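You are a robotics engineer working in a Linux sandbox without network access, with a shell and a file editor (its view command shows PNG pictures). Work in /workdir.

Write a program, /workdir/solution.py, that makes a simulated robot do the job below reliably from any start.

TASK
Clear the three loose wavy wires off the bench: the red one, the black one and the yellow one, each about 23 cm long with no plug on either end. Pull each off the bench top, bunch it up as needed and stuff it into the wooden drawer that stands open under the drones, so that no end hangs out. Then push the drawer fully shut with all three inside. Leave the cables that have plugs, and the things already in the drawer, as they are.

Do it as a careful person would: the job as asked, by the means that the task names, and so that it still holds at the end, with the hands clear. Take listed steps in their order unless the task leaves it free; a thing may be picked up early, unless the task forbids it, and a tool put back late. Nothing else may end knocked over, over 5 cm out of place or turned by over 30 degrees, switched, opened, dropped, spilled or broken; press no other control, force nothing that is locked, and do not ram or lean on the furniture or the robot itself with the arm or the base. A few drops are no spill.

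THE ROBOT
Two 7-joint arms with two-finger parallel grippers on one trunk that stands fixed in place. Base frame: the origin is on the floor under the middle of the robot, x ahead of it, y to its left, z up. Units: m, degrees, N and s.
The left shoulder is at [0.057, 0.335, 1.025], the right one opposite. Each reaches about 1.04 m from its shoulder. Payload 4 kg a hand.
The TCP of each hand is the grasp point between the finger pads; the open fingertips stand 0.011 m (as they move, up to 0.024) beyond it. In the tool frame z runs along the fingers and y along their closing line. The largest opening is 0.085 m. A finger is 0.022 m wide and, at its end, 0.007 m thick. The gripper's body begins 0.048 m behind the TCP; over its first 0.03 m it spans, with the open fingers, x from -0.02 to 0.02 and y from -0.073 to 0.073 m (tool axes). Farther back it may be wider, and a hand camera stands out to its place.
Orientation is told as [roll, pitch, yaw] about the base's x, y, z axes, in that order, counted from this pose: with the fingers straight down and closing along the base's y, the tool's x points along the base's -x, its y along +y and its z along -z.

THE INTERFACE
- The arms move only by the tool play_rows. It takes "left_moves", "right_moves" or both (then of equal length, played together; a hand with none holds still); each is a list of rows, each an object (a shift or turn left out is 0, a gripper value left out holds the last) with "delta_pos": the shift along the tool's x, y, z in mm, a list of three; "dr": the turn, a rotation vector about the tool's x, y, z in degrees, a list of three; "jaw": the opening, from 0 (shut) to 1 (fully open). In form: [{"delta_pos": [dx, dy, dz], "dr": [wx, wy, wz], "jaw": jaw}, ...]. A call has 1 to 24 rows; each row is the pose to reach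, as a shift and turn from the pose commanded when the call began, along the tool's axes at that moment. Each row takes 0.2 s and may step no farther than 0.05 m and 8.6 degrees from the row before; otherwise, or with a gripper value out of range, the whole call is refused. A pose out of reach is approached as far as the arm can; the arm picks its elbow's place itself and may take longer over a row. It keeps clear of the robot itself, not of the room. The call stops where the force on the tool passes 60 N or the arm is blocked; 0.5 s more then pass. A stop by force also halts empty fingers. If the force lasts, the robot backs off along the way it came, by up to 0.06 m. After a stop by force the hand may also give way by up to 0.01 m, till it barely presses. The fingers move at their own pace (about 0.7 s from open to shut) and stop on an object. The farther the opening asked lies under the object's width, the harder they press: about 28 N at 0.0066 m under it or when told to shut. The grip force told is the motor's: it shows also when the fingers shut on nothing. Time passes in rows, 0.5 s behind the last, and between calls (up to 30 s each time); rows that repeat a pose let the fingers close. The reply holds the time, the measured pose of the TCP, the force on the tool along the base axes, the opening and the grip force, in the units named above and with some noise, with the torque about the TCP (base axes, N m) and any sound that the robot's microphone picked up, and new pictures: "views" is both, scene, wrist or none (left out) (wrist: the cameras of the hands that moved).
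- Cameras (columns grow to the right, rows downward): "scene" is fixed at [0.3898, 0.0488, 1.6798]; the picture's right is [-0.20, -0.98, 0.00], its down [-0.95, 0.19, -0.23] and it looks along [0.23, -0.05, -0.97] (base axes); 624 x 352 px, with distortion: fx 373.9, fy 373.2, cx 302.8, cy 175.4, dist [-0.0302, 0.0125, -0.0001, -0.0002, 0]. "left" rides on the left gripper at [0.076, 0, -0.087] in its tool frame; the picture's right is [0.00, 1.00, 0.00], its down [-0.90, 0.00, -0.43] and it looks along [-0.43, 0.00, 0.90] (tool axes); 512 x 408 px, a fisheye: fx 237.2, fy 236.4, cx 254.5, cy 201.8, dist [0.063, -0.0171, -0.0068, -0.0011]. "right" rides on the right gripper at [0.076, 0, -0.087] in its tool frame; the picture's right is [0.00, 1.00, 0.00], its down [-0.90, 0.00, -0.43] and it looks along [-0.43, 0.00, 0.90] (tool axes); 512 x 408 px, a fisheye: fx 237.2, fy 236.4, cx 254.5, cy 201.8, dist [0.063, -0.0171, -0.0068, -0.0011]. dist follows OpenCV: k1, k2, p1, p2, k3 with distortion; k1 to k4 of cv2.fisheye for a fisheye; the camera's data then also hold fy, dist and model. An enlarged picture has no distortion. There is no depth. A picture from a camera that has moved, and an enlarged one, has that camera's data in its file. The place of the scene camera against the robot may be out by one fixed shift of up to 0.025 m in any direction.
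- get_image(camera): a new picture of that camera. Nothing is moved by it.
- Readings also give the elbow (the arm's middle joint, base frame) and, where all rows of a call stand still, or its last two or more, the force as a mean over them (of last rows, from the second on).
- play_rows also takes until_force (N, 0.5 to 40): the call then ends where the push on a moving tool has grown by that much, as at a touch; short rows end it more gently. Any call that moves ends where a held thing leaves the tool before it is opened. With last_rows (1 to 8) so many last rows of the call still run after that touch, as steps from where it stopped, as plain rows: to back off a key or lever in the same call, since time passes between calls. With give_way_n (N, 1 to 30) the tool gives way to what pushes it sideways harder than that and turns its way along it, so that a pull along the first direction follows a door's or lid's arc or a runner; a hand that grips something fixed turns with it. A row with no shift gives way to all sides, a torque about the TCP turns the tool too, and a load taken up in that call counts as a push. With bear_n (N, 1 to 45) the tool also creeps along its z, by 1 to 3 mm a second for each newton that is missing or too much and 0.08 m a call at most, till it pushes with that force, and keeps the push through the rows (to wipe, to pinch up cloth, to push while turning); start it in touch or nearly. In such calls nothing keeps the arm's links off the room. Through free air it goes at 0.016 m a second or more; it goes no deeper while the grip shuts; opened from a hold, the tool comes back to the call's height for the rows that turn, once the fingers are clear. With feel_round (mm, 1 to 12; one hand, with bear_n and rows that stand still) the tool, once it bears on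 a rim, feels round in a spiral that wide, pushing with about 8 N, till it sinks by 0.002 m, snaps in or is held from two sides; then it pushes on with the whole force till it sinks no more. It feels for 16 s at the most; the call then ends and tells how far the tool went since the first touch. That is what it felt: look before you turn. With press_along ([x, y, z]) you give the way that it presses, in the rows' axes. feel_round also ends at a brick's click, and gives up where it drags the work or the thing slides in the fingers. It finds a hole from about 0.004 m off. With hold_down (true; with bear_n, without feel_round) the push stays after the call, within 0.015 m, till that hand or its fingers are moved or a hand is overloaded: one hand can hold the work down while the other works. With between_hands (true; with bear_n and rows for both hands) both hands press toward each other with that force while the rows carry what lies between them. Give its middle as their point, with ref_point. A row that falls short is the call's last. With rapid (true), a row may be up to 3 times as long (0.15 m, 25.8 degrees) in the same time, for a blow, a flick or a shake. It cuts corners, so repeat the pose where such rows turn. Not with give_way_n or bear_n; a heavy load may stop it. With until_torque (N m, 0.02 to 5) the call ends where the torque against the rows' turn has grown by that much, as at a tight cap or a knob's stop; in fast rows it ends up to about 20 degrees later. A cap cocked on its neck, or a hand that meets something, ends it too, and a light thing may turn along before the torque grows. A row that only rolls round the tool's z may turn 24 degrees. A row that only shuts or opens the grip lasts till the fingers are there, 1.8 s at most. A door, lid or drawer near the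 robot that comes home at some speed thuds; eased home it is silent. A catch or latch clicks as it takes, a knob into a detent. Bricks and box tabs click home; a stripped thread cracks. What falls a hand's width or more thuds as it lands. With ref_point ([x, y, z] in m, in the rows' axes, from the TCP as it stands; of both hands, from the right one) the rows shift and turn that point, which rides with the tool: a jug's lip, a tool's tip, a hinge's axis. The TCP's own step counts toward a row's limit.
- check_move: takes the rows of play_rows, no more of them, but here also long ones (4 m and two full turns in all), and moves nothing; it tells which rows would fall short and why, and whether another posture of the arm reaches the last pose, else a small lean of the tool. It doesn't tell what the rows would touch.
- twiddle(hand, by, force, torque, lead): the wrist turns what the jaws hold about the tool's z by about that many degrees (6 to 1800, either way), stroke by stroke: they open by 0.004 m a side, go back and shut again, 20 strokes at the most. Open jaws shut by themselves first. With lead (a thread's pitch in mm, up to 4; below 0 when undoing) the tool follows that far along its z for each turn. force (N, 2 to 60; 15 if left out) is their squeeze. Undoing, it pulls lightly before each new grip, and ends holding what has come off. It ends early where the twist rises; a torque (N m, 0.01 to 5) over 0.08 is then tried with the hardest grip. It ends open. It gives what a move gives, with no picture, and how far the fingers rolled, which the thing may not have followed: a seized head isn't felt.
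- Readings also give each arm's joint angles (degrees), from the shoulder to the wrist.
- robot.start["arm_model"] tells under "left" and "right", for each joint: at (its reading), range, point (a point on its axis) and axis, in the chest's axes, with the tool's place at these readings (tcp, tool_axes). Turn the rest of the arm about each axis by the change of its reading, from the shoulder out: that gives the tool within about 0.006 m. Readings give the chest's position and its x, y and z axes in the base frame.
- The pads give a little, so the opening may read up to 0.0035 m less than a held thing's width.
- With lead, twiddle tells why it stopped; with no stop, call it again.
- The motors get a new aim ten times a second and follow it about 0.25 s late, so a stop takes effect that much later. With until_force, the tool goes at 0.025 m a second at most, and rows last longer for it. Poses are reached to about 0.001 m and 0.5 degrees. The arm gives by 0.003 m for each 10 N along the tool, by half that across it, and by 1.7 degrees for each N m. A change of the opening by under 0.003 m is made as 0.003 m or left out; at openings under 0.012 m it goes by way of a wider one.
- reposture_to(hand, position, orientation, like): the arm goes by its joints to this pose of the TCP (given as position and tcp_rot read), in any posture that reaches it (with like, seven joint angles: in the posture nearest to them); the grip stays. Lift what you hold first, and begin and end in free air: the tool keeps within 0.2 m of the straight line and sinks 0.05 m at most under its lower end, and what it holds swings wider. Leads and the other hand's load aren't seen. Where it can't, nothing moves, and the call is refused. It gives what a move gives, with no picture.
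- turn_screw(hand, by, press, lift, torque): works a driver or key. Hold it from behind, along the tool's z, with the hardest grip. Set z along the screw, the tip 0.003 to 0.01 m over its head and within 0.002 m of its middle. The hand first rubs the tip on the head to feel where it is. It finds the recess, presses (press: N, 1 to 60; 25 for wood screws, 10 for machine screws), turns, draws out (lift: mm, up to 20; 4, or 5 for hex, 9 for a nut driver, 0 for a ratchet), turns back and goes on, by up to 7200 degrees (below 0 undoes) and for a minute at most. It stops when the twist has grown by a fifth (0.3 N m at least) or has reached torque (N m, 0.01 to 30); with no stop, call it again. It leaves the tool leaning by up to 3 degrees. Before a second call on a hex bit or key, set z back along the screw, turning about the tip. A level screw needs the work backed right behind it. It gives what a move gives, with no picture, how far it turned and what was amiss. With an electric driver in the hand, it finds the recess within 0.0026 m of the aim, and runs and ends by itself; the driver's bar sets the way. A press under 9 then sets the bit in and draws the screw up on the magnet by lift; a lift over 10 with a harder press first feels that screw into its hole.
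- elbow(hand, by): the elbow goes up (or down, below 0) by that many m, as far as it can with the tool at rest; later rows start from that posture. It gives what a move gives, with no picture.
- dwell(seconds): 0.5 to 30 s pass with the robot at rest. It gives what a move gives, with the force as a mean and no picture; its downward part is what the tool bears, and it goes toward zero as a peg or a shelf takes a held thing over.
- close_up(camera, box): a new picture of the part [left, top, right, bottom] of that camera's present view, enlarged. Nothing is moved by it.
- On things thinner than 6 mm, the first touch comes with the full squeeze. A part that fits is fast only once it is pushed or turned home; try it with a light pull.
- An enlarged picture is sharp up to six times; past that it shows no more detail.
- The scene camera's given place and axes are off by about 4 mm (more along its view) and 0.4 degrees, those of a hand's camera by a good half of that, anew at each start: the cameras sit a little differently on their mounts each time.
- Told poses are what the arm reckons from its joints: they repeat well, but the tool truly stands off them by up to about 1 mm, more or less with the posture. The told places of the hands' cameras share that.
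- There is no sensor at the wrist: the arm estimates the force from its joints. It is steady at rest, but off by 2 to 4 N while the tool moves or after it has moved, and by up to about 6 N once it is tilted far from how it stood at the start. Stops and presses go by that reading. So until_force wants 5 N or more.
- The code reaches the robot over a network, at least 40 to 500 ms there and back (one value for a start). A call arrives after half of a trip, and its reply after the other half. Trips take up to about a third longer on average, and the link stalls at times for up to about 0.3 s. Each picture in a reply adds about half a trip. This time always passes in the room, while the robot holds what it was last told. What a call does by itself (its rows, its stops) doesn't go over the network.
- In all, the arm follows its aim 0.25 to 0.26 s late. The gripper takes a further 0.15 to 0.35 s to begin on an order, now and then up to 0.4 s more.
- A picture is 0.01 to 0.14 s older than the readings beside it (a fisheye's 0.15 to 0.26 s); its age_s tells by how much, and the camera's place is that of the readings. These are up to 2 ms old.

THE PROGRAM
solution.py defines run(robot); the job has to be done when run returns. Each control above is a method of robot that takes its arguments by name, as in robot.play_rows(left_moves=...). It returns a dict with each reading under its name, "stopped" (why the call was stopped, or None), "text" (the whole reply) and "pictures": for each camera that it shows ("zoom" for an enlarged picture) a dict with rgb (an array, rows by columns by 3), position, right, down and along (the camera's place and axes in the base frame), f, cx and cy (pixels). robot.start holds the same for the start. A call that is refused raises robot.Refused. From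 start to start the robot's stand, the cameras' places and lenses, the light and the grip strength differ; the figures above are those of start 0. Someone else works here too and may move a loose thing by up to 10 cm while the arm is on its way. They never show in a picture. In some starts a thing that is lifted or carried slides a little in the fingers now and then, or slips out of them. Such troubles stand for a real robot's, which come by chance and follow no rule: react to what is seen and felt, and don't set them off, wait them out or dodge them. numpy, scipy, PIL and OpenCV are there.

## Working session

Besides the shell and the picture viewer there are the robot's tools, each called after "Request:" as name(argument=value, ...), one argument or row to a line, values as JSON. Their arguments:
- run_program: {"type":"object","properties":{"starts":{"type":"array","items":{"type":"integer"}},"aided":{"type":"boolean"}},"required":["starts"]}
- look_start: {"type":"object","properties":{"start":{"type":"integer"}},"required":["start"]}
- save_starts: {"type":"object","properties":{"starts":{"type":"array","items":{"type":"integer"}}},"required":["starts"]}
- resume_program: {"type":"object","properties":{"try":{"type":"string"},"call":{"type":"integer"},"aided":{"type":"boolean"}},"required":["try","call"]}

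Start 0 reads:
time: 0.0
left_position: [0.5123, 0.2887, 0.9532]
left_tcp_rot: [0.0, 0.0, 0.0]
left_contact_force: [0.0, 0.0, 0.0]
left_wrist_torque: [0.0, 0.0, 0.0]
left_gripper_width: 0.0853
left_grip_force: 0.0
left_joint angles: [-28.1, 34.9, -53.8, 91.5, 29.7, 69.0, 148.2]
left_elbow: [0.265, 0.4481, 1.373]
right_position: [0.4846, -0.2466, 1.0263]
right_tcp_rot: [0.0, 0.0, 0.0]
right_contact_force: [0.0, 0.0, 0.0]
right_wrist_torque: [0.0, 0.0, 0.0]
right_gripper_width: 0.0853
right_grip_force: 0.1
right_joint angles: [-29.6, 32.2, -66.8, 86.8, 29.8, 80.6, 141.1]
right_elbow: [0.2462, -0.4461, 1.384]
chest position: [0.0001, 0.0001, 1.0247]
chest axes: [[1.0, 0.0002, 0.0], [-0.0002, 1.0, 0.0], [0.0, 0.0, 1.0]]
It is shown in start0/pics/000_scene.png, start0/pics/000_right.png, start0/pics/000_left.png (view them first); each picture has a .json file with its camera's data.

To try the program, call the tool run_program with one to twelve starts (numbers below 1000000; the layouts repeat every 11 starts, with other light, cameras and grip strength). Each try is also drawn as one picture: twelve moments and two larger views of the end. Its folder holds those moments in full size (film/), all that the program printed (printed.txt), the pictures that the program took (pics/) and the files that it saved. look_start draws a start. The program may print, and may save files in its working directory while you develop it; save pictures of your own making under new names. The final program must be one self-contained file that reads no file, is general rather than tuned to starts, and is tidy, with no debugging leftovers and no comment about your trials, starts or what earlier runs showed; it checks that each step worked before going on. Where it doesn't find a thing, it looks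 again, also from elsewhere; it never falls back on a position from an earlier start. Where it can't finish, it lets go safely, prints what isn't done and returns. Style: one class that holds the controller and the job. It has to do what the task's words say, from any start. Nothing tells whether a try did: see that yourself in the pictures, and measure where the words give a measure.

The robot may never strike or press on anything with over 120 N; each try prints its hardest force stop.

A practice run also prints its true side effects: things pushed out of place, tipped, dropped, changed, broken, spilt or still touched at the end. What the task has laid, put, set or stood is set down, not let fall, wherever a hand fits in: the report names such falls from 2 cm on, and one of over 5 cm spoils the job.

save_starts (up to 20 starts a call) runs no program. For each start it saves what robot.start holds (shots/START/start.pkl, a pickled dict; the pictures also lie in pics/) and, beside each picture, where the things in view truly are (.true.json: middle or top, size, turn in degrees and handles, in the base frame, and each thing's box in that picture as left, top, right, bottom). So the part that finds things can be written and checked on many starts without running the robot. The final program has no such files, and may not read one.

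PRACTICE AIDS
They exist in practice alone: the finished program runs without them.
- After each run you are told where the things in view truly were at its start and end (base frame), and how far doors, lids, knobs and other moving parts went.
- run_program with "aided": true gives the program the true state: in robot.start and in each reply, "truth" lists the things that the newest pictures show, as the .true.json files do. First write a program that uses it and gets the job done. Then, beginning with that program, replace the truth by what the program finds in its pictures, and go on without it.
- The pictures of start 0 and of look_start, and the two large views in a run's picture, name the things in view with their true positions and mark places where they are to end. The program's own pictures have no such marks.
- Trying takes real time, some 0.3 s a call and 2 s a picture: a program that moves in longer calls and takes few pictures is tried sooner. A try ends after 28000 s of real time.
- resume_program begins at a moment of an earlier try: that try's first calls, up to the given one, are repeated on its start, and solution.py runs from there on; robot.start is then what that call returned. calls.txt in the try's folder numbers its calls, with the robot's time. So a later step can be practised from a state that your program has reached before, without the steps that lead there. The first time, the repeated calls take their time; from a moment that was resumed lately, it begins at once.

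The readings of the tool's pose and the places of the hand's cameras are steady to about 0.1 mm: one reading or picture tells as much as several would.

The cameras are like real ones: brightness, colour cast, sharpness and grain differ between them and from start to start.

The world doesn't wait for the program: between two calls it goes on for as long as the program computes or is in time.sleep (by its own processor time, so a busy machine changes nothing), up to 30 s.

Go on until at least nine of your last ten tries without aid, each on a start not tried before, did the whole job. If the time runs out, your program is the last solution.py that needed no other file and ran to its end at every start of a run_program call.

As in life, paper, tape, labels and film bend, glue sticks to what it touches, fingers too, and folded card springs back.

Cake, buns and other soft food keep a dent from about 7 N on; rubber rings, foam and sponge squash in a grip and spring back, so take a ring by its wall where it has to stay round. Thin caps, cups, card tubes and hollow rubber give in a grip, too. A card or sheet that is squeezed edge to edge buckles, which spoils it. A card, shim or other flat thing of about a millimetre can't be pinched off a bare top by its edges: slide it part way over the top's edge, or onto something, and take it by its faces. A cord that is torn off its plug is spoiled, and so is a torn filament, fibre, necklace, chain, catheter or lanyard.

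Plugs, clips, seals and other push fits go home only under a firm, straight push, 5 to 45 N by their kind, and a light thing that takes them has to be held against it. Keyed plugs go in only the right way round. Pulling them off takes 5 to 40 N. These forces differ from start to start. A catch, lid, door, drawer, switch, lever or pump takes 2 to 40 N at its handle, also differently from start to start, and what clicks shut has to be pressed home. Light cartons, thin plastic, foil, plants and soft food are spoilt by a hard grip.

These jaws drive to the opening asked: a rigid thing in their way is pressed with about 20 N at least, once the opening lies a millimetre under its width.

```bash
cd /workdir; ls -laR . | head -50; cat start0/pics/*.json; nproc; free -g; python3 -c "import cv2, scipy, numpy; print(cv2.__version__, scipy.__version__, numpy.__version__)"; pip list 2>/dev/null | head -80
```

```text
.:
total 16
drwxr-xr-x  4 agent agent 4096 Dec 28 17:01 .
drwxr-xr-x 22 root  root  4096 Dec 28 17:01 ..
drwxr-xr-x  2 agent agent 4096 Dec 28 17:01 pics
drwxr-xr-x  3 agent agent 4096 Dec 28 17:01 start0

./pics:
total 8
drwxr-xr-x 2 agent agent 4096 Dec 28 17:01 .
drwxr-xr-x 4 agent agent 4096 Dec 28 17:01 ..

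./start0:
total 12
drwxr-xr-x 3 agent agent 4096 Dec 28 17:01 .
drwxr-xr-x 4 agent agent 4096 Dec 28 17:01 ..
drwxr-xr-x 2 agent agent 4096 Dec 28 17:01 pics

./start0/pics:
total 1076
drwxr-xr-x 2 agent agent   4096 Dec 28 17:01 .
drwxr-xr-x 3 agent agent   4096 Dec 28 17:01 ..
-rw-r--r-- 1 agent agent    272 Jan  1  1970 000_left.json
-rw-r--r-- 1 agent agent 278150 Jan  1  1970 000_left.png
-rw-r--r-- 1 agent agent    272 Jan  1  1970 000_right.json
-rw-r--r-- 1 agent agent 367499 Jan  1  1970 000_right.png
-rw-r--r-- 1 agent agent    279 Jan  1  1970 000_scene.json
-rw-r--r-- 1 agent agent 432288 Jan  1  1970 000_scene.png
{"position": [0.4371, 0.2887, 1.0399], "right": [-0.0008, 1.0, 0.0009], "down": [0.9035, 0.0003, 0.4286], "along": [0.4286, 0.0012, -0.9035], "f": 237.2, "cx": 254.5, "cy": 201.8, "fy": 236.4, "dist": [0.063, -0.0171, -0.0068, -0.0011], "model": "fisheye", "age_s": 0.192}{"position": [0.4089, -0.247, 1.1134], "right": [0.0003, 1.0, 0.0007], "down": [0.9034, -0.0005, 0.4289], "along": [0.4289, 0.0005, -0.9034], "f": 237.2, "cx": 254.5, "cy": 201.8, "fy": 236.4, "dist": [0.063, -0.0171, -0.0068, -0.0011], "model": "fisheye", "age_s": 0.229}{"position": [0.3898, 0.0488, 1.6798], "right": [-0.2003, -0.9797, 0.0], "down": [-0.9529, 0.1948, -0.2326], "along": [0.2279, -0.0466, -0.9726], "f": 373.9, "cx": 302.8, "cy": 175.4, "fy": 373.2, "dist": [-0.0302, 0.0125, -0.0001, -0.0002, 0], "model": "radial", "age_s": 0.103}2
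               total        used        free      shared  buff/cache   available
Mem:               3           0           3           0           0           3
Swap:              0           0           0
4.12.0 1.16.1 2.3.5
```

View /workdir/start0/pics/000_scene.png

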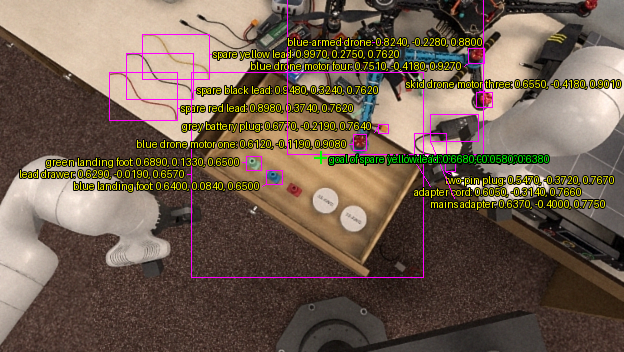

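View /workdir/start0/pics/000_left.png

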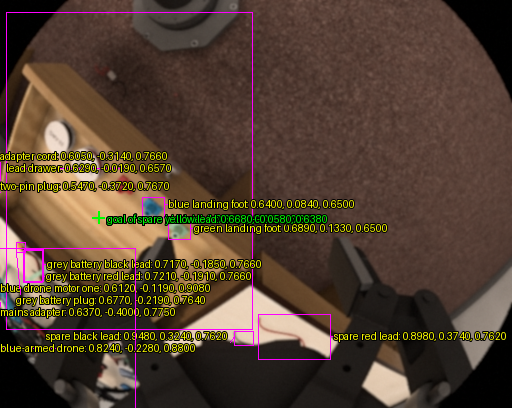

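View /workdir/start0/pics/000_right.png

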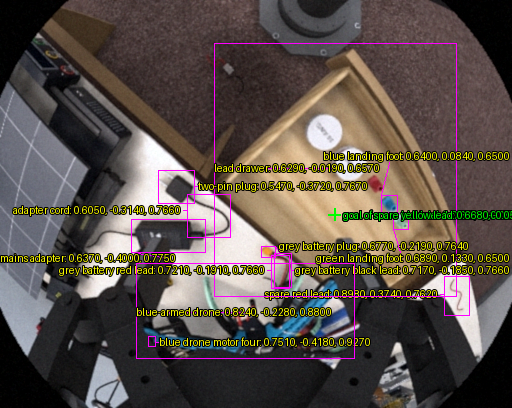

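Request:
save_starts(
  starts=[0,1,2,3,4,5,6,7,8,9,10,11,12,13,14,15,16,17,18,19],
)

```text
shots/0: start.pkl, pics/000_scene.true.json, pics/000_right.true.json, pics/000_left.true.json
shots/1: start.pkl, pics/000_scene.true.json, pics/000_right.true.json, pics/000_left.true.json
shots/2: start.pkl, pics/000_scene.true.json, pics/000_right.true.json, pics/000_left.true.json
shots/3: start.pkl, pics/000_scene.true.json, pics/000_right.true.json, pics/000_left.true.json
shots/4: start.pkl, pics/000_scene.true.json, pics/000_right.true.json, pics/000_left.true.json
shots/5: start.pkl, pics/000_scene.true.json, pics/000_right.true.json, pics/000_left.true.json
shots/6: start.pkl, pics/000_scene.true.json, pics/000_right.true.json, pics/000_left.true.json
shots/7: start.pkl, pics/000_scene.true.json, pics/000_right.true.json, pics/000_left.true.json
shots/8: start.pkl, pics/000_scene.true.json, pics/000_right.true.json, pics/000_left.true.json
shots/9: start.pkl, pics/000_scene.true.json, pics/000_right.true.json, pics/000_left.true.json
shots/10: start.pkl, pics/000_scene.true.json, pics/000_right.true.json, pics/000_left.true.json
shots/11: start.pkl, pics/000_scene.true.json, pics/000_right.true.json, pics/000_left.true.json
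shots/12: start.pkl, pics/000_scene.true.json, pics/000_right.true.json, pics/000_left.true.json
shots/13: start.pkl, pics/000_scene.true.json, pics/000_right.true.json, pics/000_left.true.json
shots/14: start.pkl, pics/000_scene.true.json, pics/000_right.true.json, pics/000_left.true.json
shots/15: start.pkl, pics/000_scene.true.json, pics/000_right.true.json, pics/000_left.true.json
shots/16: start.pkl, pics/000_scene.true.json, pics/000_right.true.json, pics/000_left.true.json
shots/17: start.pkl, pics/000_scene.true.json, pics/000_right.true.json, pics/000_left.true.json
shots/18: start.pkl, pics/000_scene.true.json, pics/000_right.true.json, pics/000_left.true.json
shots/19: start.pkl, pics/000_scene.true.json, pics/000_right.true.json, pics/000_left.true.json
```

```bash
cd /workdir; ls -R shots/0; python3 -m json.tool shots/0/pics/000_scene.true.json | tr -d ' \n' | sed 's/},{/},\n{/g'; echo; python3 -c "
import pickle
s=pickle.load(open('shots/0/start.pkl','rb'))
for k,v in s.items():
    if k=='pictures':
        for c,p in v.items(): print(c,{a:(b if a!='rgb' else b.shape) for a,b in p.items()})
    else: print(k,':',v)
"
```

```text
shots/0:
pics
start.pkl

shots/0/pics:
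000_left.json
000_left.png
000_left.true.json
000_right.json
000_right.png
000_right.true.json
000_scene.json
000_scene.png
000_scene.true.json
{"time_s":0.0,"things":[{"name":"spareredlead","centre":[0.898,0.374,0.762],"corners":[[0.823,0.299,0.762],[0.976,0.452,0.762],[0.976,0.46,0.762],[0.81,0.3,0.762]],"top_z":0.762,"box":[109,72,177,120]},
{"name":"leaddrawer","centre":[0.629,-0.019,0.657],"handles":[[0.547,0.156,0.676]],"moves":"slides","axis":[-0.71,0.71,0.0],"now":0.3,"shut_open":[0.0,0.32],"box":[191,72,423,277]},
{"name":"spareblacklead","centre":[0.948,0.324,0.762],"corners":[[0.872,0.249,0.762],[1.026,0.402,0.762],[1.025,0.41,0.762],[0.86,0.25,0.762]],"top_z":0.762,"box":[126,53,193,99]},
{"name":"spareyellowlead","centre":[0.997,0.275,0.762],"corners":[[0.922,0.2,0.762],[1.075,0.353,0.762],[1.075,0.361,0.762],[0.909,0.201,0.762]],"top_z":0.762,"box":[142,34,209,79]},
{"name":"bluedronemotorone","centre":[0.612,-0.119,0.908],"moves":"turns","axis":[0.06,0.09,0.99],"pivot":[0.611,-0.12,0.893],"now":-0.0,"shut_open":[0.0,360.0],"box":[353,134,366,150]},
{"name":"skiddronemotorthree","centre":[0.655,-0.418,0.901],"moves":"turns","axis":[-0.11,-0.07,0.99],"pivot":[0.657,-0.417,0.885],"now":0.0,"shut_open":[0.0,360.0],"box":[476,92,492,107]},
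{"name":"two-pinplug","centre":[0.547,-0.372,0.767],"size":[0.054,0.034,0.014],"yaw":-131.0,"tilt":0,"foot_top_z":[0.76,0.774],"box":[445,154,455,171]},
{"name":"adaptercord","centre":[0.605,-0.314,0.766],"corners":[[0.636,-0.332,0.775],[0.625,-0.289,0.763],[0.564,-0.352,0.767],[0.564,-0.352,0.767]],"top_z":0.775,"box":[414,133,446,160]},
{"name":"greybatteryplug","centre":[0.677,-0.219,0.764],"size":[0.016,0.008,0.022],"yaw":138.0,"tilt":90,"foot_top_z":[0.76,0.768],"box":[378,124,388,133]},
{"name":"bluedronemotorfour","centre":[0.751,-0.418,0.927],"moves":"turns","axis":[0.06,0.09,0.99],"pivot":[0.75,-0.419,0.911],"now":-0.0,"shut_open":[0.0,360.0],"box":[468,48,484,63]},
{"name":"mainsadapter","centre":[0.637,-0.4,0.775],"size":[0.139,0.044,0.03],"yaw":91.0,"tilt":0,"foot_top_z":[0.76,0.79],"box":[430,114,478,141]},
{"name":"greybatteryblacklead","centre":[0.717,-0.185,0.766],"corners":[[0.76,-0.181,0.772],[0.76,-0.181,0.772],[0.681,-0.209,0.764],[0.681,-0.209,0.764]],"top_z":0.772},
{"name":"greybatteryredlead","centre":[0.721,-0.191,0.766],"corners":[[0.764,-0.186,0.772],[0.764,-0.186,0.772],[0.698,-0.19,0.762],[0.686,-0.214,0.764]],"top_z":0.772},
{"name":"blue-armeddrone","centre":[0.824,-0.228,0.88],"size":[0.417,0.493,0.24],"yaw":-135.0,"tilt":0,"foot_top_z":[0.76,1.0],"box":[287,-7,483,154]},
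{"name":"greenlandingfoot","centre":[0.689,0.133,0.65],"size":[0.04,0.026,0.03],"yaw":-135.0,"tilt":0,"foot_top_z":[0.635,0.665],"box":[246,156,261,170]},
{"name":"bluelandingfoot","centre":[0.64,0.084,0.65],"size":[0.04,0.026,0.03],"yaw":-135.0,"tilt":0,"foot_top_z":[0.635,0.665],"box":[266,170,282,184]}]}
stopped : None
text : time: 0.0
left_position: [0.5123, 0.2887, 0.9532]
left_tcp_rot: [0.0, 0.0, 0.0]
left_contact_force: [0.0, 0.0, 0.0]
left_wrist_torque: [0.0, 0.0, 0.0]
left_gripper_width: 0.0853
left_grip_force: 0.0
left_joint angles: [-28.1, 34.9, -53.8, 91.5, 29.7, 69.0, 148.2]
left_elbow: [0.265, 0.4481, 1.373]
right_position: [0.4846, -0.2466, 1.0263]
right_tcp_rot: [0.0, 0.0, 0.0]
right_contact_force: [0.0, 0.0, 0.0]
right_wrist_torque: [0.0, 0.0, 0.0]
right_gripper_width: 0.0853
right_grip_force: 0.1
right_joint angles: [-29.6, 32.2, -66.8, 86.8, 29.8, 80.6, 141.1]
right_elbow: [0.2462, -0.4461, 1.384]
chest position: [0.0001, 0.0001, 1.0247]
chest axes: [[1.0, 0.0002, 0.0], [-0.0002, 1.0, 0.0], [0.0, 0.0, 1.0]]
time : 0.0
left_position : [0.5123, 0.2887, 0.9532]
left_tcp_rot : [0.0, 0.0, 0.0]
left_contact_force : [0.0, 0.0, 0.0]
left_wrist_torque : [0.0, 0.0, 0.0]
left_gripper_width : 0.0853
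left_grip_force : 0.0
left_joint angles : [-28.1, 34.9, -53.8, 91.5, 29.7, 69.0, 148.2]
left_elbow : [0.265, 0.4481, 1.373]
right_position : [0.4846, -0.2466, 1.0263]
right_tcp_rot : [0.0, 0.0, 0.0]
right_contact_force : [0.0, 0.0, 0.0]
right_wrist_torque : [0.0, 0.0, 0.0]
right_gripper_width : 0.0853
right_grip_force : 0.1
right_joint angles : [-29.6, 32.2, -66.8, 86.8, 29.8, 80.6, 141.1]
right_elbow : [0.2462, -0.4461, 1.384]
chest position : [0.0001, 0.0001, 1.0247]
chest axes : [[1.0, 0.0002, 0.0], [-0.0002, 1.0, 0.0], [0.0, 0.0, 1.0]]
scene {'position': array([0.3898, 0.0488, 1.6798]), 'right': array([-0.2003, -0.9797,  0.    ]), 'down': array([-0.9529,  0.1948, -0.2326]), 'along': array([ 0.2279, -0.0466, -0.9726]), 'f': 373.9, 'cx': 302.8, 'cy': 175.4, 'fy': 373.2, 'dist': array([-0.0302,  0.0125, -0.0001, -0.0002,  0.    ]), 'model': 'radial', 'age_s': 0.103, 'rgb': (352, 624, 3)}
right {'position': array([ 0.4089, -0.247 ,  1.1134]), 'right': array([3.e-04, 1.e+00, 7.e-04]), 'down': array([ 9.034e-01, -5.000e-04,  4.289e-01]), 'along': array([ 4.289e-01,  5.000e-04, -9.034e-01]), 'f': 237.2, 'cx': 254.5, 'cy': 201.8, 'fy': 236.4, 'dist': array([ 0.063 , -0.0171, -0.0068, -0.0011]), 'model': 'fisheye', 'age_s': 0.229, 'rgb': (408, 512, 3)}
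left {'position': array([0.4371, 0.2887, 1.0399]), 'right': array([-8.e-04,  1.e+00,  9.e-04]), 'down': array([9.035e-01, 3.000e-04, 4.286e-01]), 'along': array([ 0.4286,  0.0012, -0.9035]), 'f': 237.2, 'cx': 254.5, 'cy': 201.8, 'fy': 236.4, 'dist': array([ 0.063 , -0.0171, -0.0068, -0.0011]), 'model': 'fisheye', 'age_s': 0.192, 'rgb': (408, 512, 3)}
arm_model : {'left': {'at': [-28.07, 34.93, -53.81, 91.49, 29.72, 68.97, 148.21], 'range': [[-175.0, 175.0], [-126.0, 126.0], [-175.0, 175.0], [2.0, 145.0], [-175.0, 175.0], [-117.0, 117.0], [-175.0, 175.0]], 'point': [[0.06, 0.33, -0.1284], [0.0575, 0.3347, 0.0], [0.1608, 0.397, 0.1725], [0.2651, 0.4484, 0.3479], [0.4285, 0.3407, 0.276], [0.5125, 0.2885, 0.2379], [0.5124, 0.2885, 0.0705]], 'axis': [[0.0, 0.0, -1.0], [-0.4705, 0.8824, 0.0], [0.5052, 0.2694, 0.8199], [0.306, 0.8324, -0.462], [0.7935, -0.4912, -0.3593], [0.5265, 0.8502, 0.0006], [0.0, 0.0007, -1.0]], 'slides': [False, False, False, False, False, False, False], 'tcp': [0.5124, 0.2886, -0.0716], 'tool_axes': [[-1.0, -0.0003, 0.0], [-0.0003, 1.0, 0.0007], [0.0, 0.0007, -1.0]]}, 'right': {'at': [-29.61, 32.22, -66.83, 86.83, 29.78, 80.61, 141.09], 'range': [[-175.0, 175.0], [-126.0, 126.0], [-175.0, 175.0], [2.0, 145.0], [-175.0, 175.0], [-117.0, 117.0], [-175.0, 175.0]], 'point': [[0.06, -0.33, -0.1284], [0.0573, -0.3347, 0.0], [0.1517, -0.3956, 0.178], [0.2462, -0.4464, 0.3591], [0.4032, -0.3128, 0.3283], [0.4845, -0.247, 0.3111], [0.4844, -0.2468, 0.1436]], 'axis': [[0.0, 0.0, 1.0], [0.4941, 0.8694, 0.0], [-0.4636, 0.2635, -0.846], [-0.4817, 0.7264, 0.4902], [-0.7682, -0.6192, 0.1627], [-0.6275, 0.7786, 0.0001], [-0.0003, -0.0004, 1.0]], 'slides': [False, False, False, False, False, False, False], 'tcp': [0.4845, -0.2468, 0.0016], 'tool_axes': [[-1.0, 0.0008, -0.0003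], [0.0008, 1.0, 0.0004], [0.0003, 0.0004, -1.0]]}}
```

```bash
cd /workdir; mkdir -p tmp; python3 -c "
import cv2, numpy as np
ims=[cv2.imread(f'shots/{i}/pics/000_scene.png') for i in range(12)]
for i,im in enumerate(ims): cv2.putText(im,str(i),(5,345),0,1,(0,255,0),2)
m=np.vstack([np.hstack(ims[r*3:r*3+3]) for r in range(4)])
cv2.imwrite('tmp/m.png',m)
im=cv2.imread('shots/0/pics/000_scene.png'); cv2.imwrite('tmp/s0.png',cv2.resize(im,None,fx=3,fy=3,interpolation=cv2.INTER_CUBIC))
"
```

```text
(no output)
```

View /workdir/tmp/m.png

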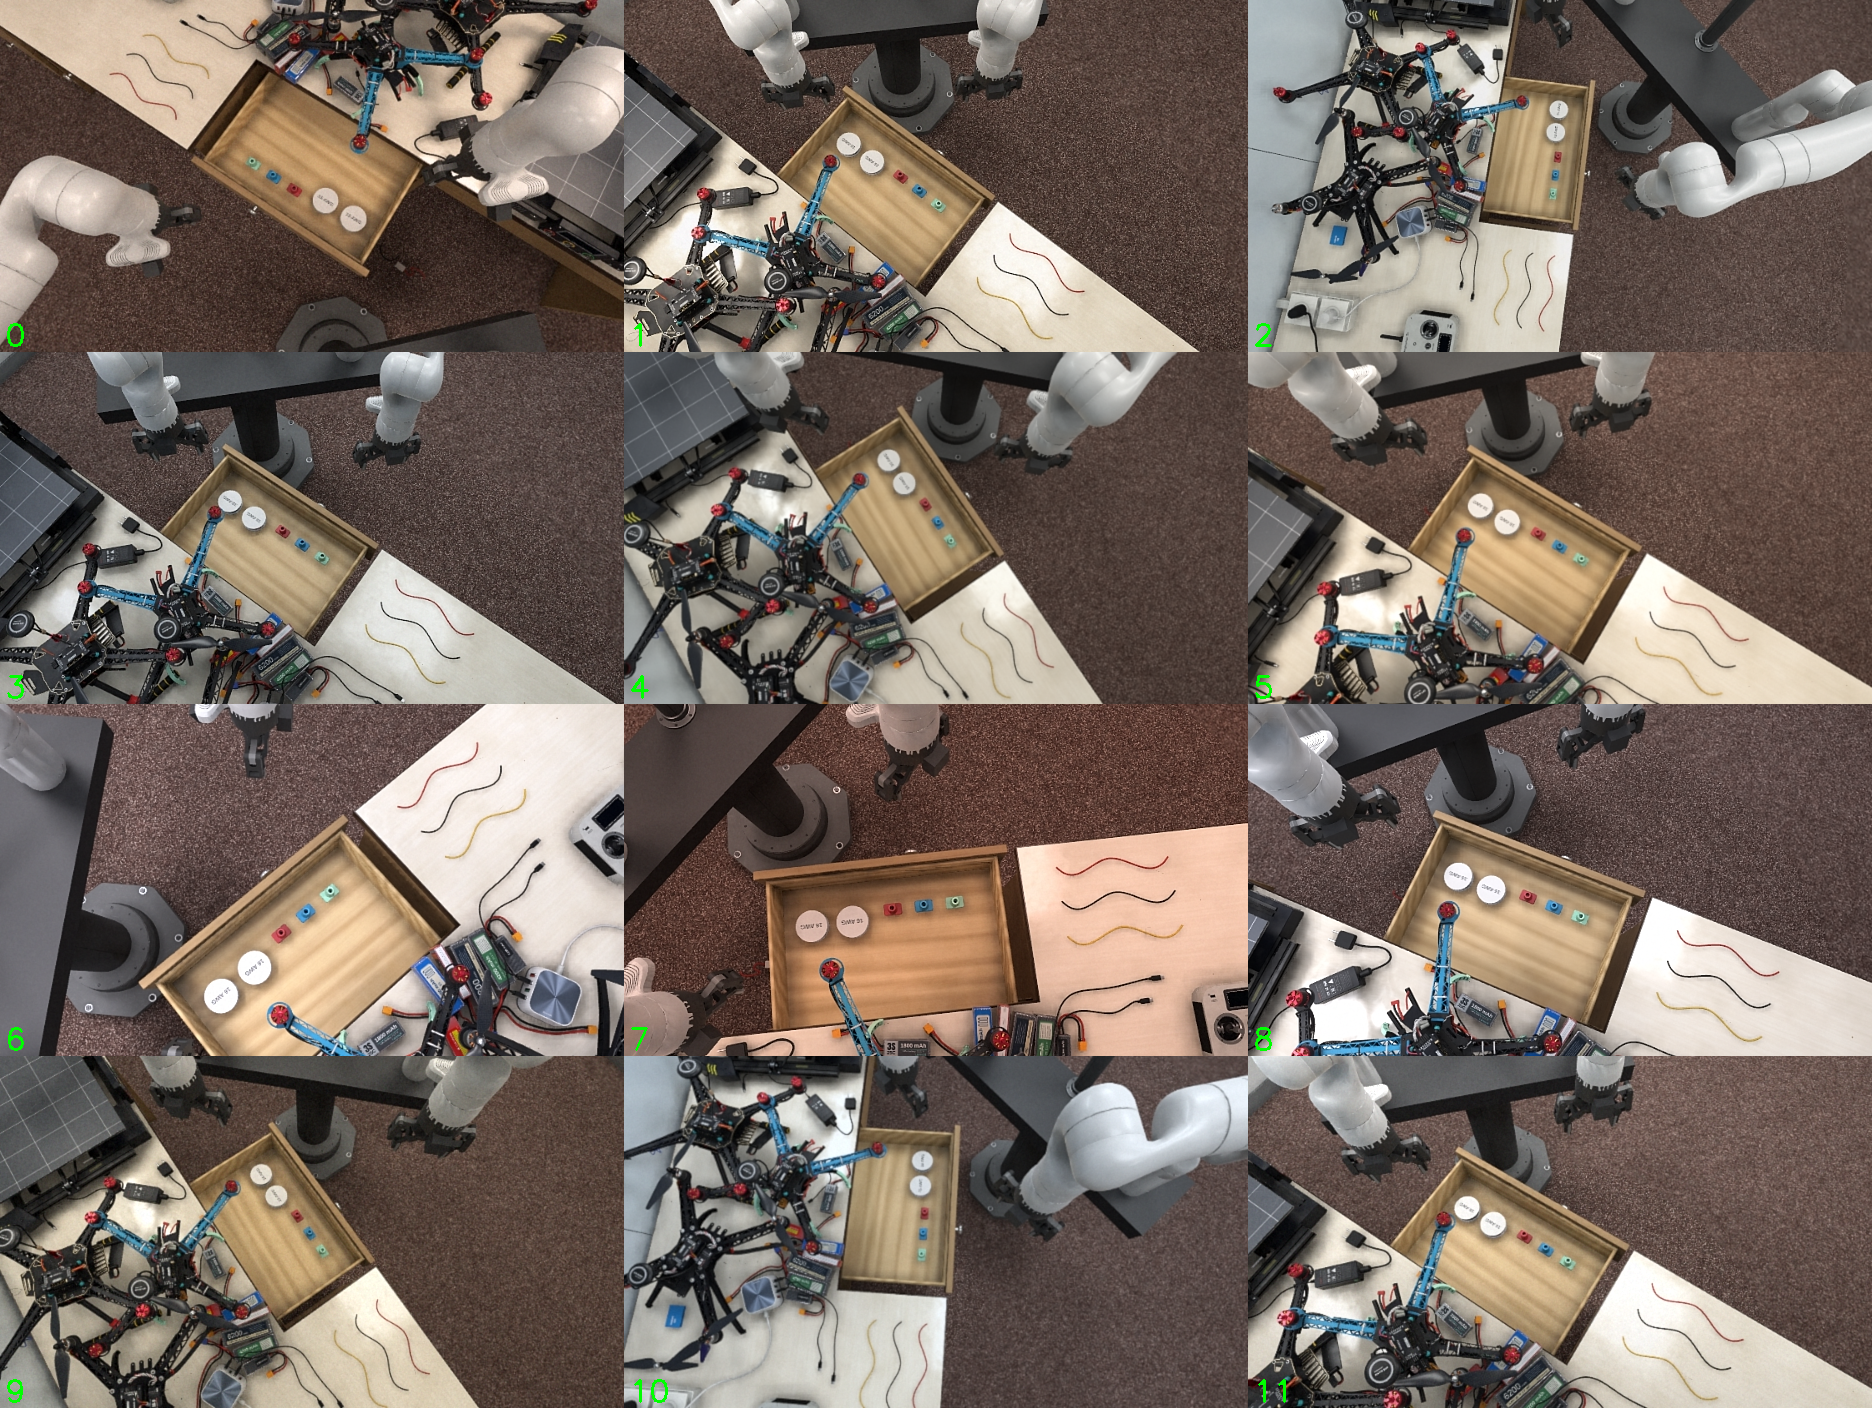

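View /workdir/tmp/s0.png

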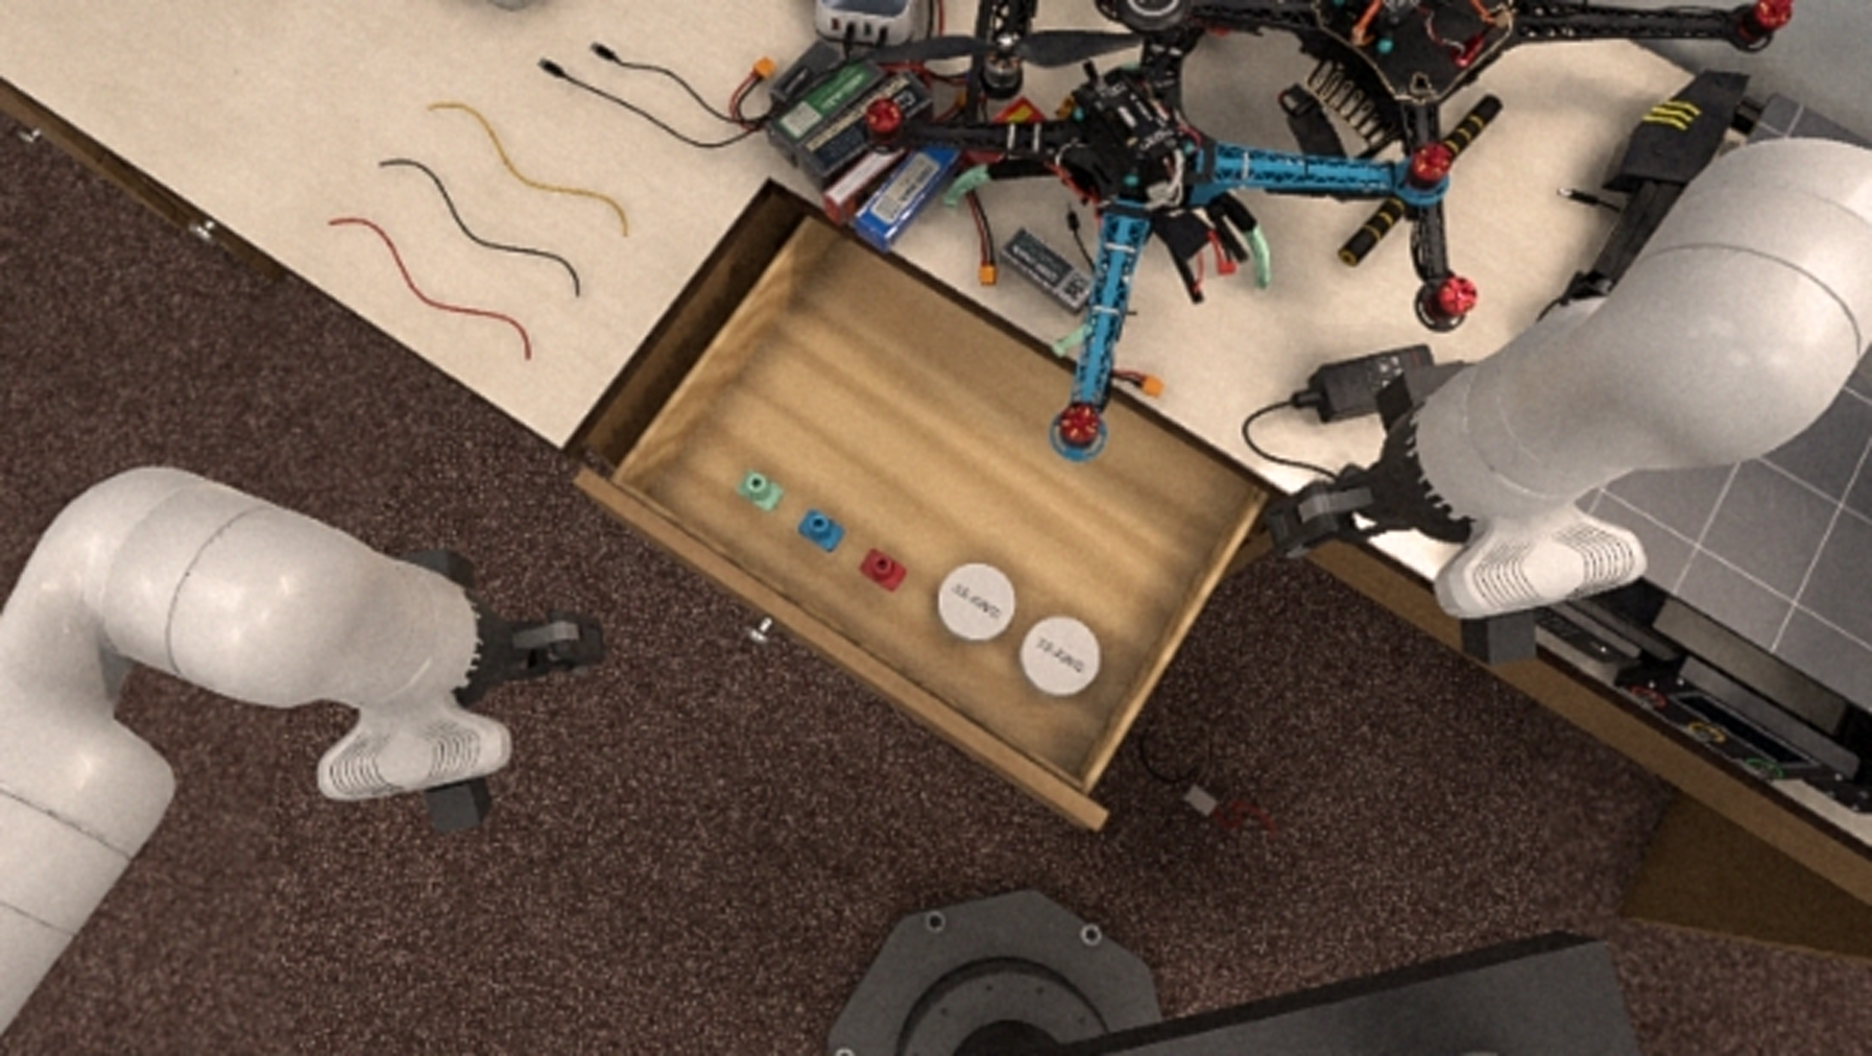

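```bash
cd /workdir; cat > tmp/tab.py <<'E'
import json,pickle,numpy as np,sys
np.set_printoptions(precision=3,suppress=True,linewidth=200)
def truth(i):
    d={}
    for c in ('left','right','scene'):
        for t in json.load(open(f'shots/{i}/pics/000_{c}.true.json'))['things']: d[t['name']]=t
    return d
if __name__=='__main__':
  allnames={}
  for i in range(20):
    d=truth(i); s=pickle.load(open(f'shots/{i}/start.pkl','rb'))
    dr=d['lead drawer']; ax=np.array(dr['axis']); h=np.array(dr['handles'][0])
    ax=ax/np.linalg.norm(ax); u=np.array([ax[1],-ax[0],0])
    h0=h-ax*dr['now']
    print(i,'handle',h,'ang',round(np.degrees(np.arctan2(ax[1],ax[0])),1),'now',dr['now'],'h0',h0,'L',s['left_position'],s['left_tcp_rot'],'R',s['right_position'],'cam',s['pictures']['scene']['position'],s['pictures']['scene']['f'],s['pictures']['scene']['rgb'].shape, s['pictures']['left']['rgb'].shape)
    f=lambda p:np.array([(np.array(p)-h0)@u,(np.array(p)-h0)@ax,p[2]])
    print('    ',*[f"{n.split()[1]} {f(d[n]['centre'])} {np.array(d[n]['centre'])}" for n in d if n.startswith('spare')])
    for n,t in d.items(): allnames.setdefault(n,[]).append((f(t['centre']),t.get('size'),t.get('foot_top_z')))
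  for n,v in allnames.items():
    a=np.array([x[0] for x in v]); print(n,len(v),a.mean(0),a.std(0),v[0][1],v[0][2])
E
python3 tmp/tab.py
```

```text
0 handle [0.547 0.156 0.676] ang 135.0 now 0.3 h0 [ 0.759 -0.056  0.676] L [0.5123, 0.2887, 0.9532] [0.0, 0.0, 0.0] R [0.4846, -0.2466, 1.0263] cam [0.39  0.049 1.68 ] 373.9 (352, 624, 3) (408, 512, 3)
     red [0.402 0.206 0.762] [0.898 0.374 0.762] black [0.402 0.135 0.762] [0.948 0.324 0.762] yellow [0.402 0.066 0.762] [0.997 0.275 0.762]
1 handle [0.547 0.085 0.676] ang 135.0 now 0.3 h0 [ 0.759 -0.127  0.676] L [0.5095, 0.1888, 0.9599] [0.0, 0.0, 0.1] R [0.4958, -0.2213, 0.9979] cam [ 0.967 -0.009  1.967] 464.6 (352, 624, 3) (408, 512, 3)
     red [0.402 0.206 0.762] [0.898 0.303 0.762] black [0.403 0.136 0.762] [0.948 0.254 0.762] yellow [0.402 0.066 0.762] [0.997 0.204 0.762]
2 handle [0.582 0.12  0.676] ang 135.0 now 0.3 h0 [ 0.794 -0.092  0.676] L [0.5805, 0.2367, 0.9556] [0.0, 0.0, 0.0] R [0.4957, -0.2229, 1.0128] cam [0.772 0.146 1.678] 273.2 (352, 624, 3) (408, 512, 3)
     red [0.404 0.206 0.762] [0.934 0.339 0.762] black [0.403 0.136 0.762] [0.983 0.289 0.762] yellow [0.404 0.066 0.762] [1.033 0.24  0.762]
3 handle [0.547 0.156 0.676] ang 135.0 now 0.3 h0 [ 0.759 -0.056  0.676] L [0.5707, 0.2862, 0.9621] [0.0, 0.0, 0.0] R [0.5172, -0.1655, 1.043] cam [1.045 0.023 1.944] 464.6 (352, 624, 3) (408, 512, 3)
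     red [0.402 0.206 0.762] [0.898 0.374 0.762] black [0.402 0.135 0.762] [0.948 0.324 0.762] yellow [0.402 0.066 0.762] [0.997 0.275 0.762]
4 handle [0.547 0.085 0.676] ang 135.0 now 0.3 h0 [ 0.759 -0.127  0.676] L [0.5164, 0.17, 0.9719] [0.0, -0.1, 0.1] R [0.54, -0.319, 0.997] cam [0.788 0.006 1.696] 332.6 (352, 624, 3) (408, 512, 3)
     red [0.402 0.206 0.762] [0.898 0.303 0.762] black [0.403 0.136 0.762] [0.948 0.254 0.762] yellow [0.402 0.066 0.762] [0.997 0.204 0.762]
5 handle [0.582 0.12  0.676] ang 135.0 now 0.3 h0 [ 0.794 -0.092  0.676] L [0.5151, 0.1733, 0.9877] [0.0, 0.0, 0.1] R [0.4907, -0.2333, 1.0137] cam [ 0.826 -0.011  1.667] 364.7 (352, 624, 3) (408, 512, 3)
     red [0.404 0.206 0.762] [0.934 0.339 0.762] black [0.403 0.136 0.762] [0.983 0.289 0.762] yellow [0.404 0.066 0.762] [1.033 0.24  0.762]
6 handle [0.547 0.156 0.676] ang 135.0 now 0.3 h0 [ 0.759 -0.056  0.676] L [0.5449, 0.3105, 0.9475] [0.0, 0.1, 0.1] R [0.4946, -0.2248, 0.9825] cam [ 0.642 -0.062  1.666] 464.6 (352, 624, 3) (408, 512, 3)
     red [0.402 0.206 0.762] [0.898 0.374 0.762] black [0.402 0.135 0.762] [0.948 0.324 0.762] yellow [0.402 0.066 0.762] [0.997 0.275 0.762]
7 handle [0.547 0.085 0.676] ang 135.0 now 0.3 h0 [ 0.759 -0.127  0.676] L [0.5264, 0.1362, 0.9861] [0.0, 0.1, 0.1] R [0.5287, -0.3372, 0.9696] cam [ 0.736 -0.082  1.696] 464.6 (352, 624, 3) (408, 512, 3)
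     red [0.403 0.205 0.762] [0.899 0.303 0.762] black [0.403 0.136 0.762] [0.948 0.254 0.762] yellow [0.403 0.065 0.762] [0.998 0.204 0.762]
8 handle [0.582 0.12  0.676] ang 135.0 now 0.3 h0 [ 0.794 -0.092  0.676] L [0.506, 0.1981, 0.9979] [-0.1, 0.1, 0.3] R [0.4975, -0.2178, 1.0158] cam [ 0.83  -0.035  1.655] 405.0 (352, 624, 3) (408, 512, 3)
     red [0.404 0.206 0.762] [0.934 0.339 0.762] black [0.403 0.136 0.762] [0.983 0.289 0.762] yellow [0.404 0.066 0.762] [1.033 0.24  0.762]
9 handle [0.547 0.156 0.676] ang 135.0 now 0.3 h0 [ 0.759 -0.056  0.676] L [0.5097, 0.2757, 1.0513] [0.0, 0.0, 0.0] R [0.5133, -0.1772, 1.0388] cam [0.828 0.097 1.657] 317.3 (352, 624, 3) (408, 512, 3)
     red [0.402 0.206 0.762] [0.898 0.374 0.762] black [0.402 0.135 0.762] [0.948 0.324 0.762] yellow [0.402 0.066 0.762] [0.997 0.275 0.762]
10 handle [0.547 0.085 0.676] ang 135.0 now 0.3 h0 [ 0.759 -0.127  0.676] L [0.5158, 0.1707, 1.0342] [-0.1, -0.1, 0.0] R [0.503, -0.2049, 0.9851] cam [0.752 0.17  1.655] 307.4 (352, 624, 3) (408, 512, 3)
     red [0.402 0.206 0.762] [0.898 0.303 0.762] black [0.403 0.136 0.762] [0.948 0.254 0.762] yellow [0.402 0.066 0.762] [0.997 0.204 0.762]
11 handle [0.547 0.156 0.676] ang 135.0 now 0.3 h0 [ 0.759 -0.056  0.676] L [0.5015, 0.2109, 0.9777] [-0.1, -0.1, 0.0] R [0.5114, -0.1828, 0.9549] cam [0.926 0.029 1.611] 365.0 (352, 624, 3) (408, 512, 3)
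     red [0.402 0.206 0.762] [0.898 0.374 0.762] black [0.402 0.135 0.762] [0.948 0.324 0.762] yellow [0.402 0.066 0.762] [0.997 0.275 0.762]
12 handle [0.547 0.085 0.676] ang 135.0 now 0.3 h0 [ 0.759 -0.127  0.676] L [0.4476, 0.1054, 1.0323] [0.0, 0.0, 0.0] R [0.4856, -0.2437, 0.9974] cam [0.387 0.033 1.633] 356.7 (352, 624, 3) (408, 512, 3)
     red [0.402 0.206 0.762] [0.898 0.303 0.762] black [0.403 0.136 0.762] [0.948 0.254 0.762] yellow [0.402 0.066 0.762] [0.997 0.204 0.762]
13 handle [0.582 0.12  0.676] ang 135.0 now 0.3 h0 [ 0.794 -0.092  0.676] L [0.5608, 0.281, 0.9713] [0.0, 0.0, 0.1] R [0.5027, -0.2058, 1.0389] cam [0.966 0.106 1.633] 310.6 (352, 624, 3) (408, 512, 3)
     red [0.404 0.206 0.762] [0.934 0.339 0.762] black [0.403 0.136 0.762] [0.983 0.289 0.762] yellow [0.404 0.066 0.762] [1.033 0.24  0.762]
14 handle [0.547 0.156 0.676] ang 135.0 now 0.3 h0 [ 0.759 -0.056  0.676] L [0.4953, 0.2241, 0.9841] [0.0, -0.1, 0.0] R [0.5062, -0.1985, 1.0384] cam [0.863 0.115 1.666] 314.8 (352, 624, 3) (408, 512, 3)
     red [0.402 0.206 0.762] [0.898 0.374 0.762] black [0.402 0.135 0.762] [0.948 0.324 0.762] yellow [0.402 0.066 0.762] [0.997 0.275 0.762]
15 handle [0.547 0.085 0.676] ang 135.0 now 0.3 h0 [ 0.759 -0.127  0.676] L [0.5169, 0.168, 0.9656] [0.0, 0.0, 0.1] R [0.4845, -0.2465, 1.0309] cam [ 0.847 -0.073  1.643] 389.5 (352, 624, 3) (408, 512, 3)
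     red [0.402 0.206 0.762] [0.898 0.303 0.762] black [0.403 0.136 0.762] [0.948 0.254 0.762] yellow [0.402 0.066 0.762] [0.997 0.204 0.762]
16 handle [0.582 0.12  0.676] ang 135.0 now 0.3 h0 [ 0.794 -0.092  0.676] L [0.5108, 0.184, 0.9737] [0.0, 0.0, 0.0] R [0.4958, -0.2229, 1.018] cam [0.841 0.029 1.665] 332.1 (352, 624, 3) (408, 512, 3)
     red [0.404 0.206 0.762] [0.934 0.339 0.762] black [0.403 0.136 0.762] [0.983 0.289 0.762] yellow [0.404 0.066 0.762] [1.033 0.24  0.762]
17 handle [0.547 0.156 0.676] ang 135.0 now 0.3 h0 [ 0.759 -0.056  0.676] L [0.5125, 0.1804, 1.0288] [0.0, 0.0, 0.0] R [0.5204, -0.1565, 0.9523] cam [ 0.788 -0.002  1.643] 464.6 (352, 624, 3) (408, 512, 3)
     red [0.402 0.206 0.762] [0.898 0.374 0.762] black [0.402 0.135 0.762] [0.948 0.324 0.762] yellow [0.402 0.066 0.762] [0.997 0.275 0.762]
18 handle [0.547 0.085 0.676] ang 135.0 now 0.3 h0 [ 0.759 -0.127  0.676] L [0.5757, 0.2483, 0.9455] [0.0, 0.0, 0.0] R [0.5267, -0.3056, 0.9955] cam [ 0.811 -0.09   1.668] 412.5 (352, 624, 3) (408, 512, 3)
     red [0.402 0.206 0.762] [0.898 0.303 0.762] black [0.403 0.136 0.762] [0.948 0.254 0.762] yellow [0.402 0.066 0.762] [0.997 0.204 0.762]
19 handle [0.582 0.12  0.676] ang 135.0 now 0.3 h0 [ 0.794 -0.092  0.676] L [0.4988, 0.2166, 1.007] [0.0, 0.0, 0.1] R [0.5001, -0.2141, 1.0401] cam [0.771 0.074 1.684] 279.4 (352, 624, 3) (408, 512, 3)
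     red [0.404 0.206 0.762] [0.934 0.339 0.762] black [0.403 0.136 0.762] [0.983 0.289 0.762] yellow [0.404 0.066 0.762] [1.033 0.24  0.762]
spare red lead 20 [0.403 0.206 0.762] [0.001 0.    0.   ] None None
lead drawer 20 [-0.065  0.118  0.657] [0.001 0.    0.   ] None None
spare black lead 20 [0.403 0.136 0.762] [0. 0. 0.] None None
spare yellow lead 20 [0.403 0.066 0.762] [0.001 0.    0.   ] None None
blue drone motor one 20 [-0.148  0.06   0.908] [0.001 0.    0.   ] None None
skid drone motor three 18 [-0.329 -0.182  0.901] [0.001 0.    0.   ] None None
two-pin plug 20 [-0.373 -0.073  0.767] [0. 0. 0.] [0.054, 0.034, 0.014] [0.76, 0.774]
adapter cord 20 [-0.291 -0.073  0.766] [0.001 0.    0.   ] None None
grey battery plug 20 [-0.173 -0.057  0.764] [0. 0. 0.] [0.016, 0.008, 0.022] [0.76, 0.768]
blue drone motor four 16 [-0.261 -0.25   0.927] [0.001 0.    0.   ] None None
mains adapter 19 [-0.329 -0.157  0.775] [0.001 0.    0.   ] [0.139, 0.044, 0.03] [0.76, 0.79]
grey battery black lead 20 [-0.121 -0.061  0.766] [0. 0. 0.] None None
grey battery red lead 20 [-0.122 -0.068  0.766] [0. 0. 0.] None None
blue-armed drone 17 [-0.075 -0.167  0.88 ] [0.001 0.    0.   ] [0.417, 0.493, 0.24] [0.76, 1.0]
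green landing foot 5 [0.085 0.183 0.65 ] [0.001 0.    0.   ] [0.04, 0.026, 0.03] [0.635, 0.665]
blue landing foot 7 [0.015 0.183 0.65 ] [0. 0. 0.] [0.04, 0.026, 0.03] [0.635, 0.665]
black wire reel 13 [-0.235  0.163  0.647] [0. 0. 0.] [0.07, 0.07, 0.024] [0.635, 0.658]
red wire reel 6 [-0.145  0.163  0.647] [0. 0. 0.] [0.07, 0.07, 0.024] [0.635, 0.658]
black pigtail lead 10 [-0.084 -0.121  0.762] [0. 0. 0.] None None
grey battery 6 [-0.046 -0.097  0.77 ] [0. 0. 0.] [0.087, 0.031, 0.02] [0.76, 0.78]
red landing foot 2 [-0.054  0.183  0.65 ] [0. 0. 0.] [0.04, 0.026, 0.03] [0.635, 0.665]
printer power key 1 [-0.636 -0.042  0.784] [0. 0. 0.] None None
```

```bash
cd /workdir; cat > tmp/cam.py <<'E'
import numpy as np, cv2, json, pickle
def project(p, X):
    d=np.asarray(X,float)-np.array(p['position'])
    x=d@np.array(p['right']); y=d@np.array(p['down']); z=d@np.array(p['along'])
    k=p.get('dist'); fy=p.get('fy',p['f'])
    if p.get('model')=='fisheye':
        r=np.hypot(x,y)+1e-12; th=np.arctan2(r,z); t2=th*th
        s=th*(1+t2*(k[0]+t2*(k[1]+t2*(k[2]+t2*k[3]))))/r
        a,b=x*s,y*s; ok=th<1.3
    else:
        zz=np.maximum(z,1e-6); a,b=x/zz,y/zz; r2=a*a+b*b; ok=(z>0)&(r2<3)
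        if k is not None:
            s=1+r2*(k[0]+r2*(k[1]+r2*k[4]))
            a,b=a*s+2*k[2]*a*b+k[3]*(r2+2*a*a), b*s+k[2]*(r2+2*b*b)+2*k[3]*a*b
    return np.stack([np.where(ok,p['f']*a+p['cx'],-1e4),np.where(ok,fy*b+p['cy'],-1e4)],-1)
def load(path):
    p=json.load(open(path+'.json')); p['rgb']=cv2.imread(path+'.png')[:,:,::-1].copy(); return p
U=np.array([1,1,0])/2**.5; V=np.array([-1,1,0])/2**.5
H0={0:(0.759,-0.056),1:(0.759,-0.127),2:(0.794,-0.092)}
def h0(start): return np.array([*H0[(start%11)%3],0])
def ortho(p,o,z,ur=(-0.45,0.65),vr=(-0.25,0.4),res=0.001,grid=True):
    us=np.arange(ur[0],ur[1],res); vs=np.arange(vr[1],vr[0],-res)
    X=o+us[None,:,None]*U+vs[:,None,None]*V; X[...,2]=z
    m=project(p,X).astype(np.float32)
    im=cv2.remap(p['rgb'],m[...,0],m[...,1],cv2.INTER_CUBIC)[:,:,::-1].copy()
    if grid:
        for u in np.arange(np.ceil(ur[0]*20)/20,ur[1],0.05):
            for v in np.arange(np.ceil(vr[0]*20)/20,vr[1],0.05):
                c=(int(round((u-ur[0])/res)),int(round((vr[1]-v)/res)))
                cv2.circle(im,c,1,(0,255,0),-1)
            cv2.putText(im,'%.2f'%u,(c[0]-15,12),0,0.4,(0,255,0),1)
        for v in np.arange(np.ceil(vr[0]*20)/20,vr[1],0.05): cv2.putText(im,'%.2f'%v,(0,int((vr[1]-v)/res)+4),0,0.4,(0,255,0),1)
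    return im
E
cd /workdir; python3 -c "
import sys; sys.path.insert(0,'tmp')
from cam import *
a=[ortho(load(f'shots/{i}/pics/000_scene'),h0(i),0.76) for i in (7,0)]
cv2.imwrite('tmp/a.png',np.vstack(a))
"
```

```text
(no output)
```

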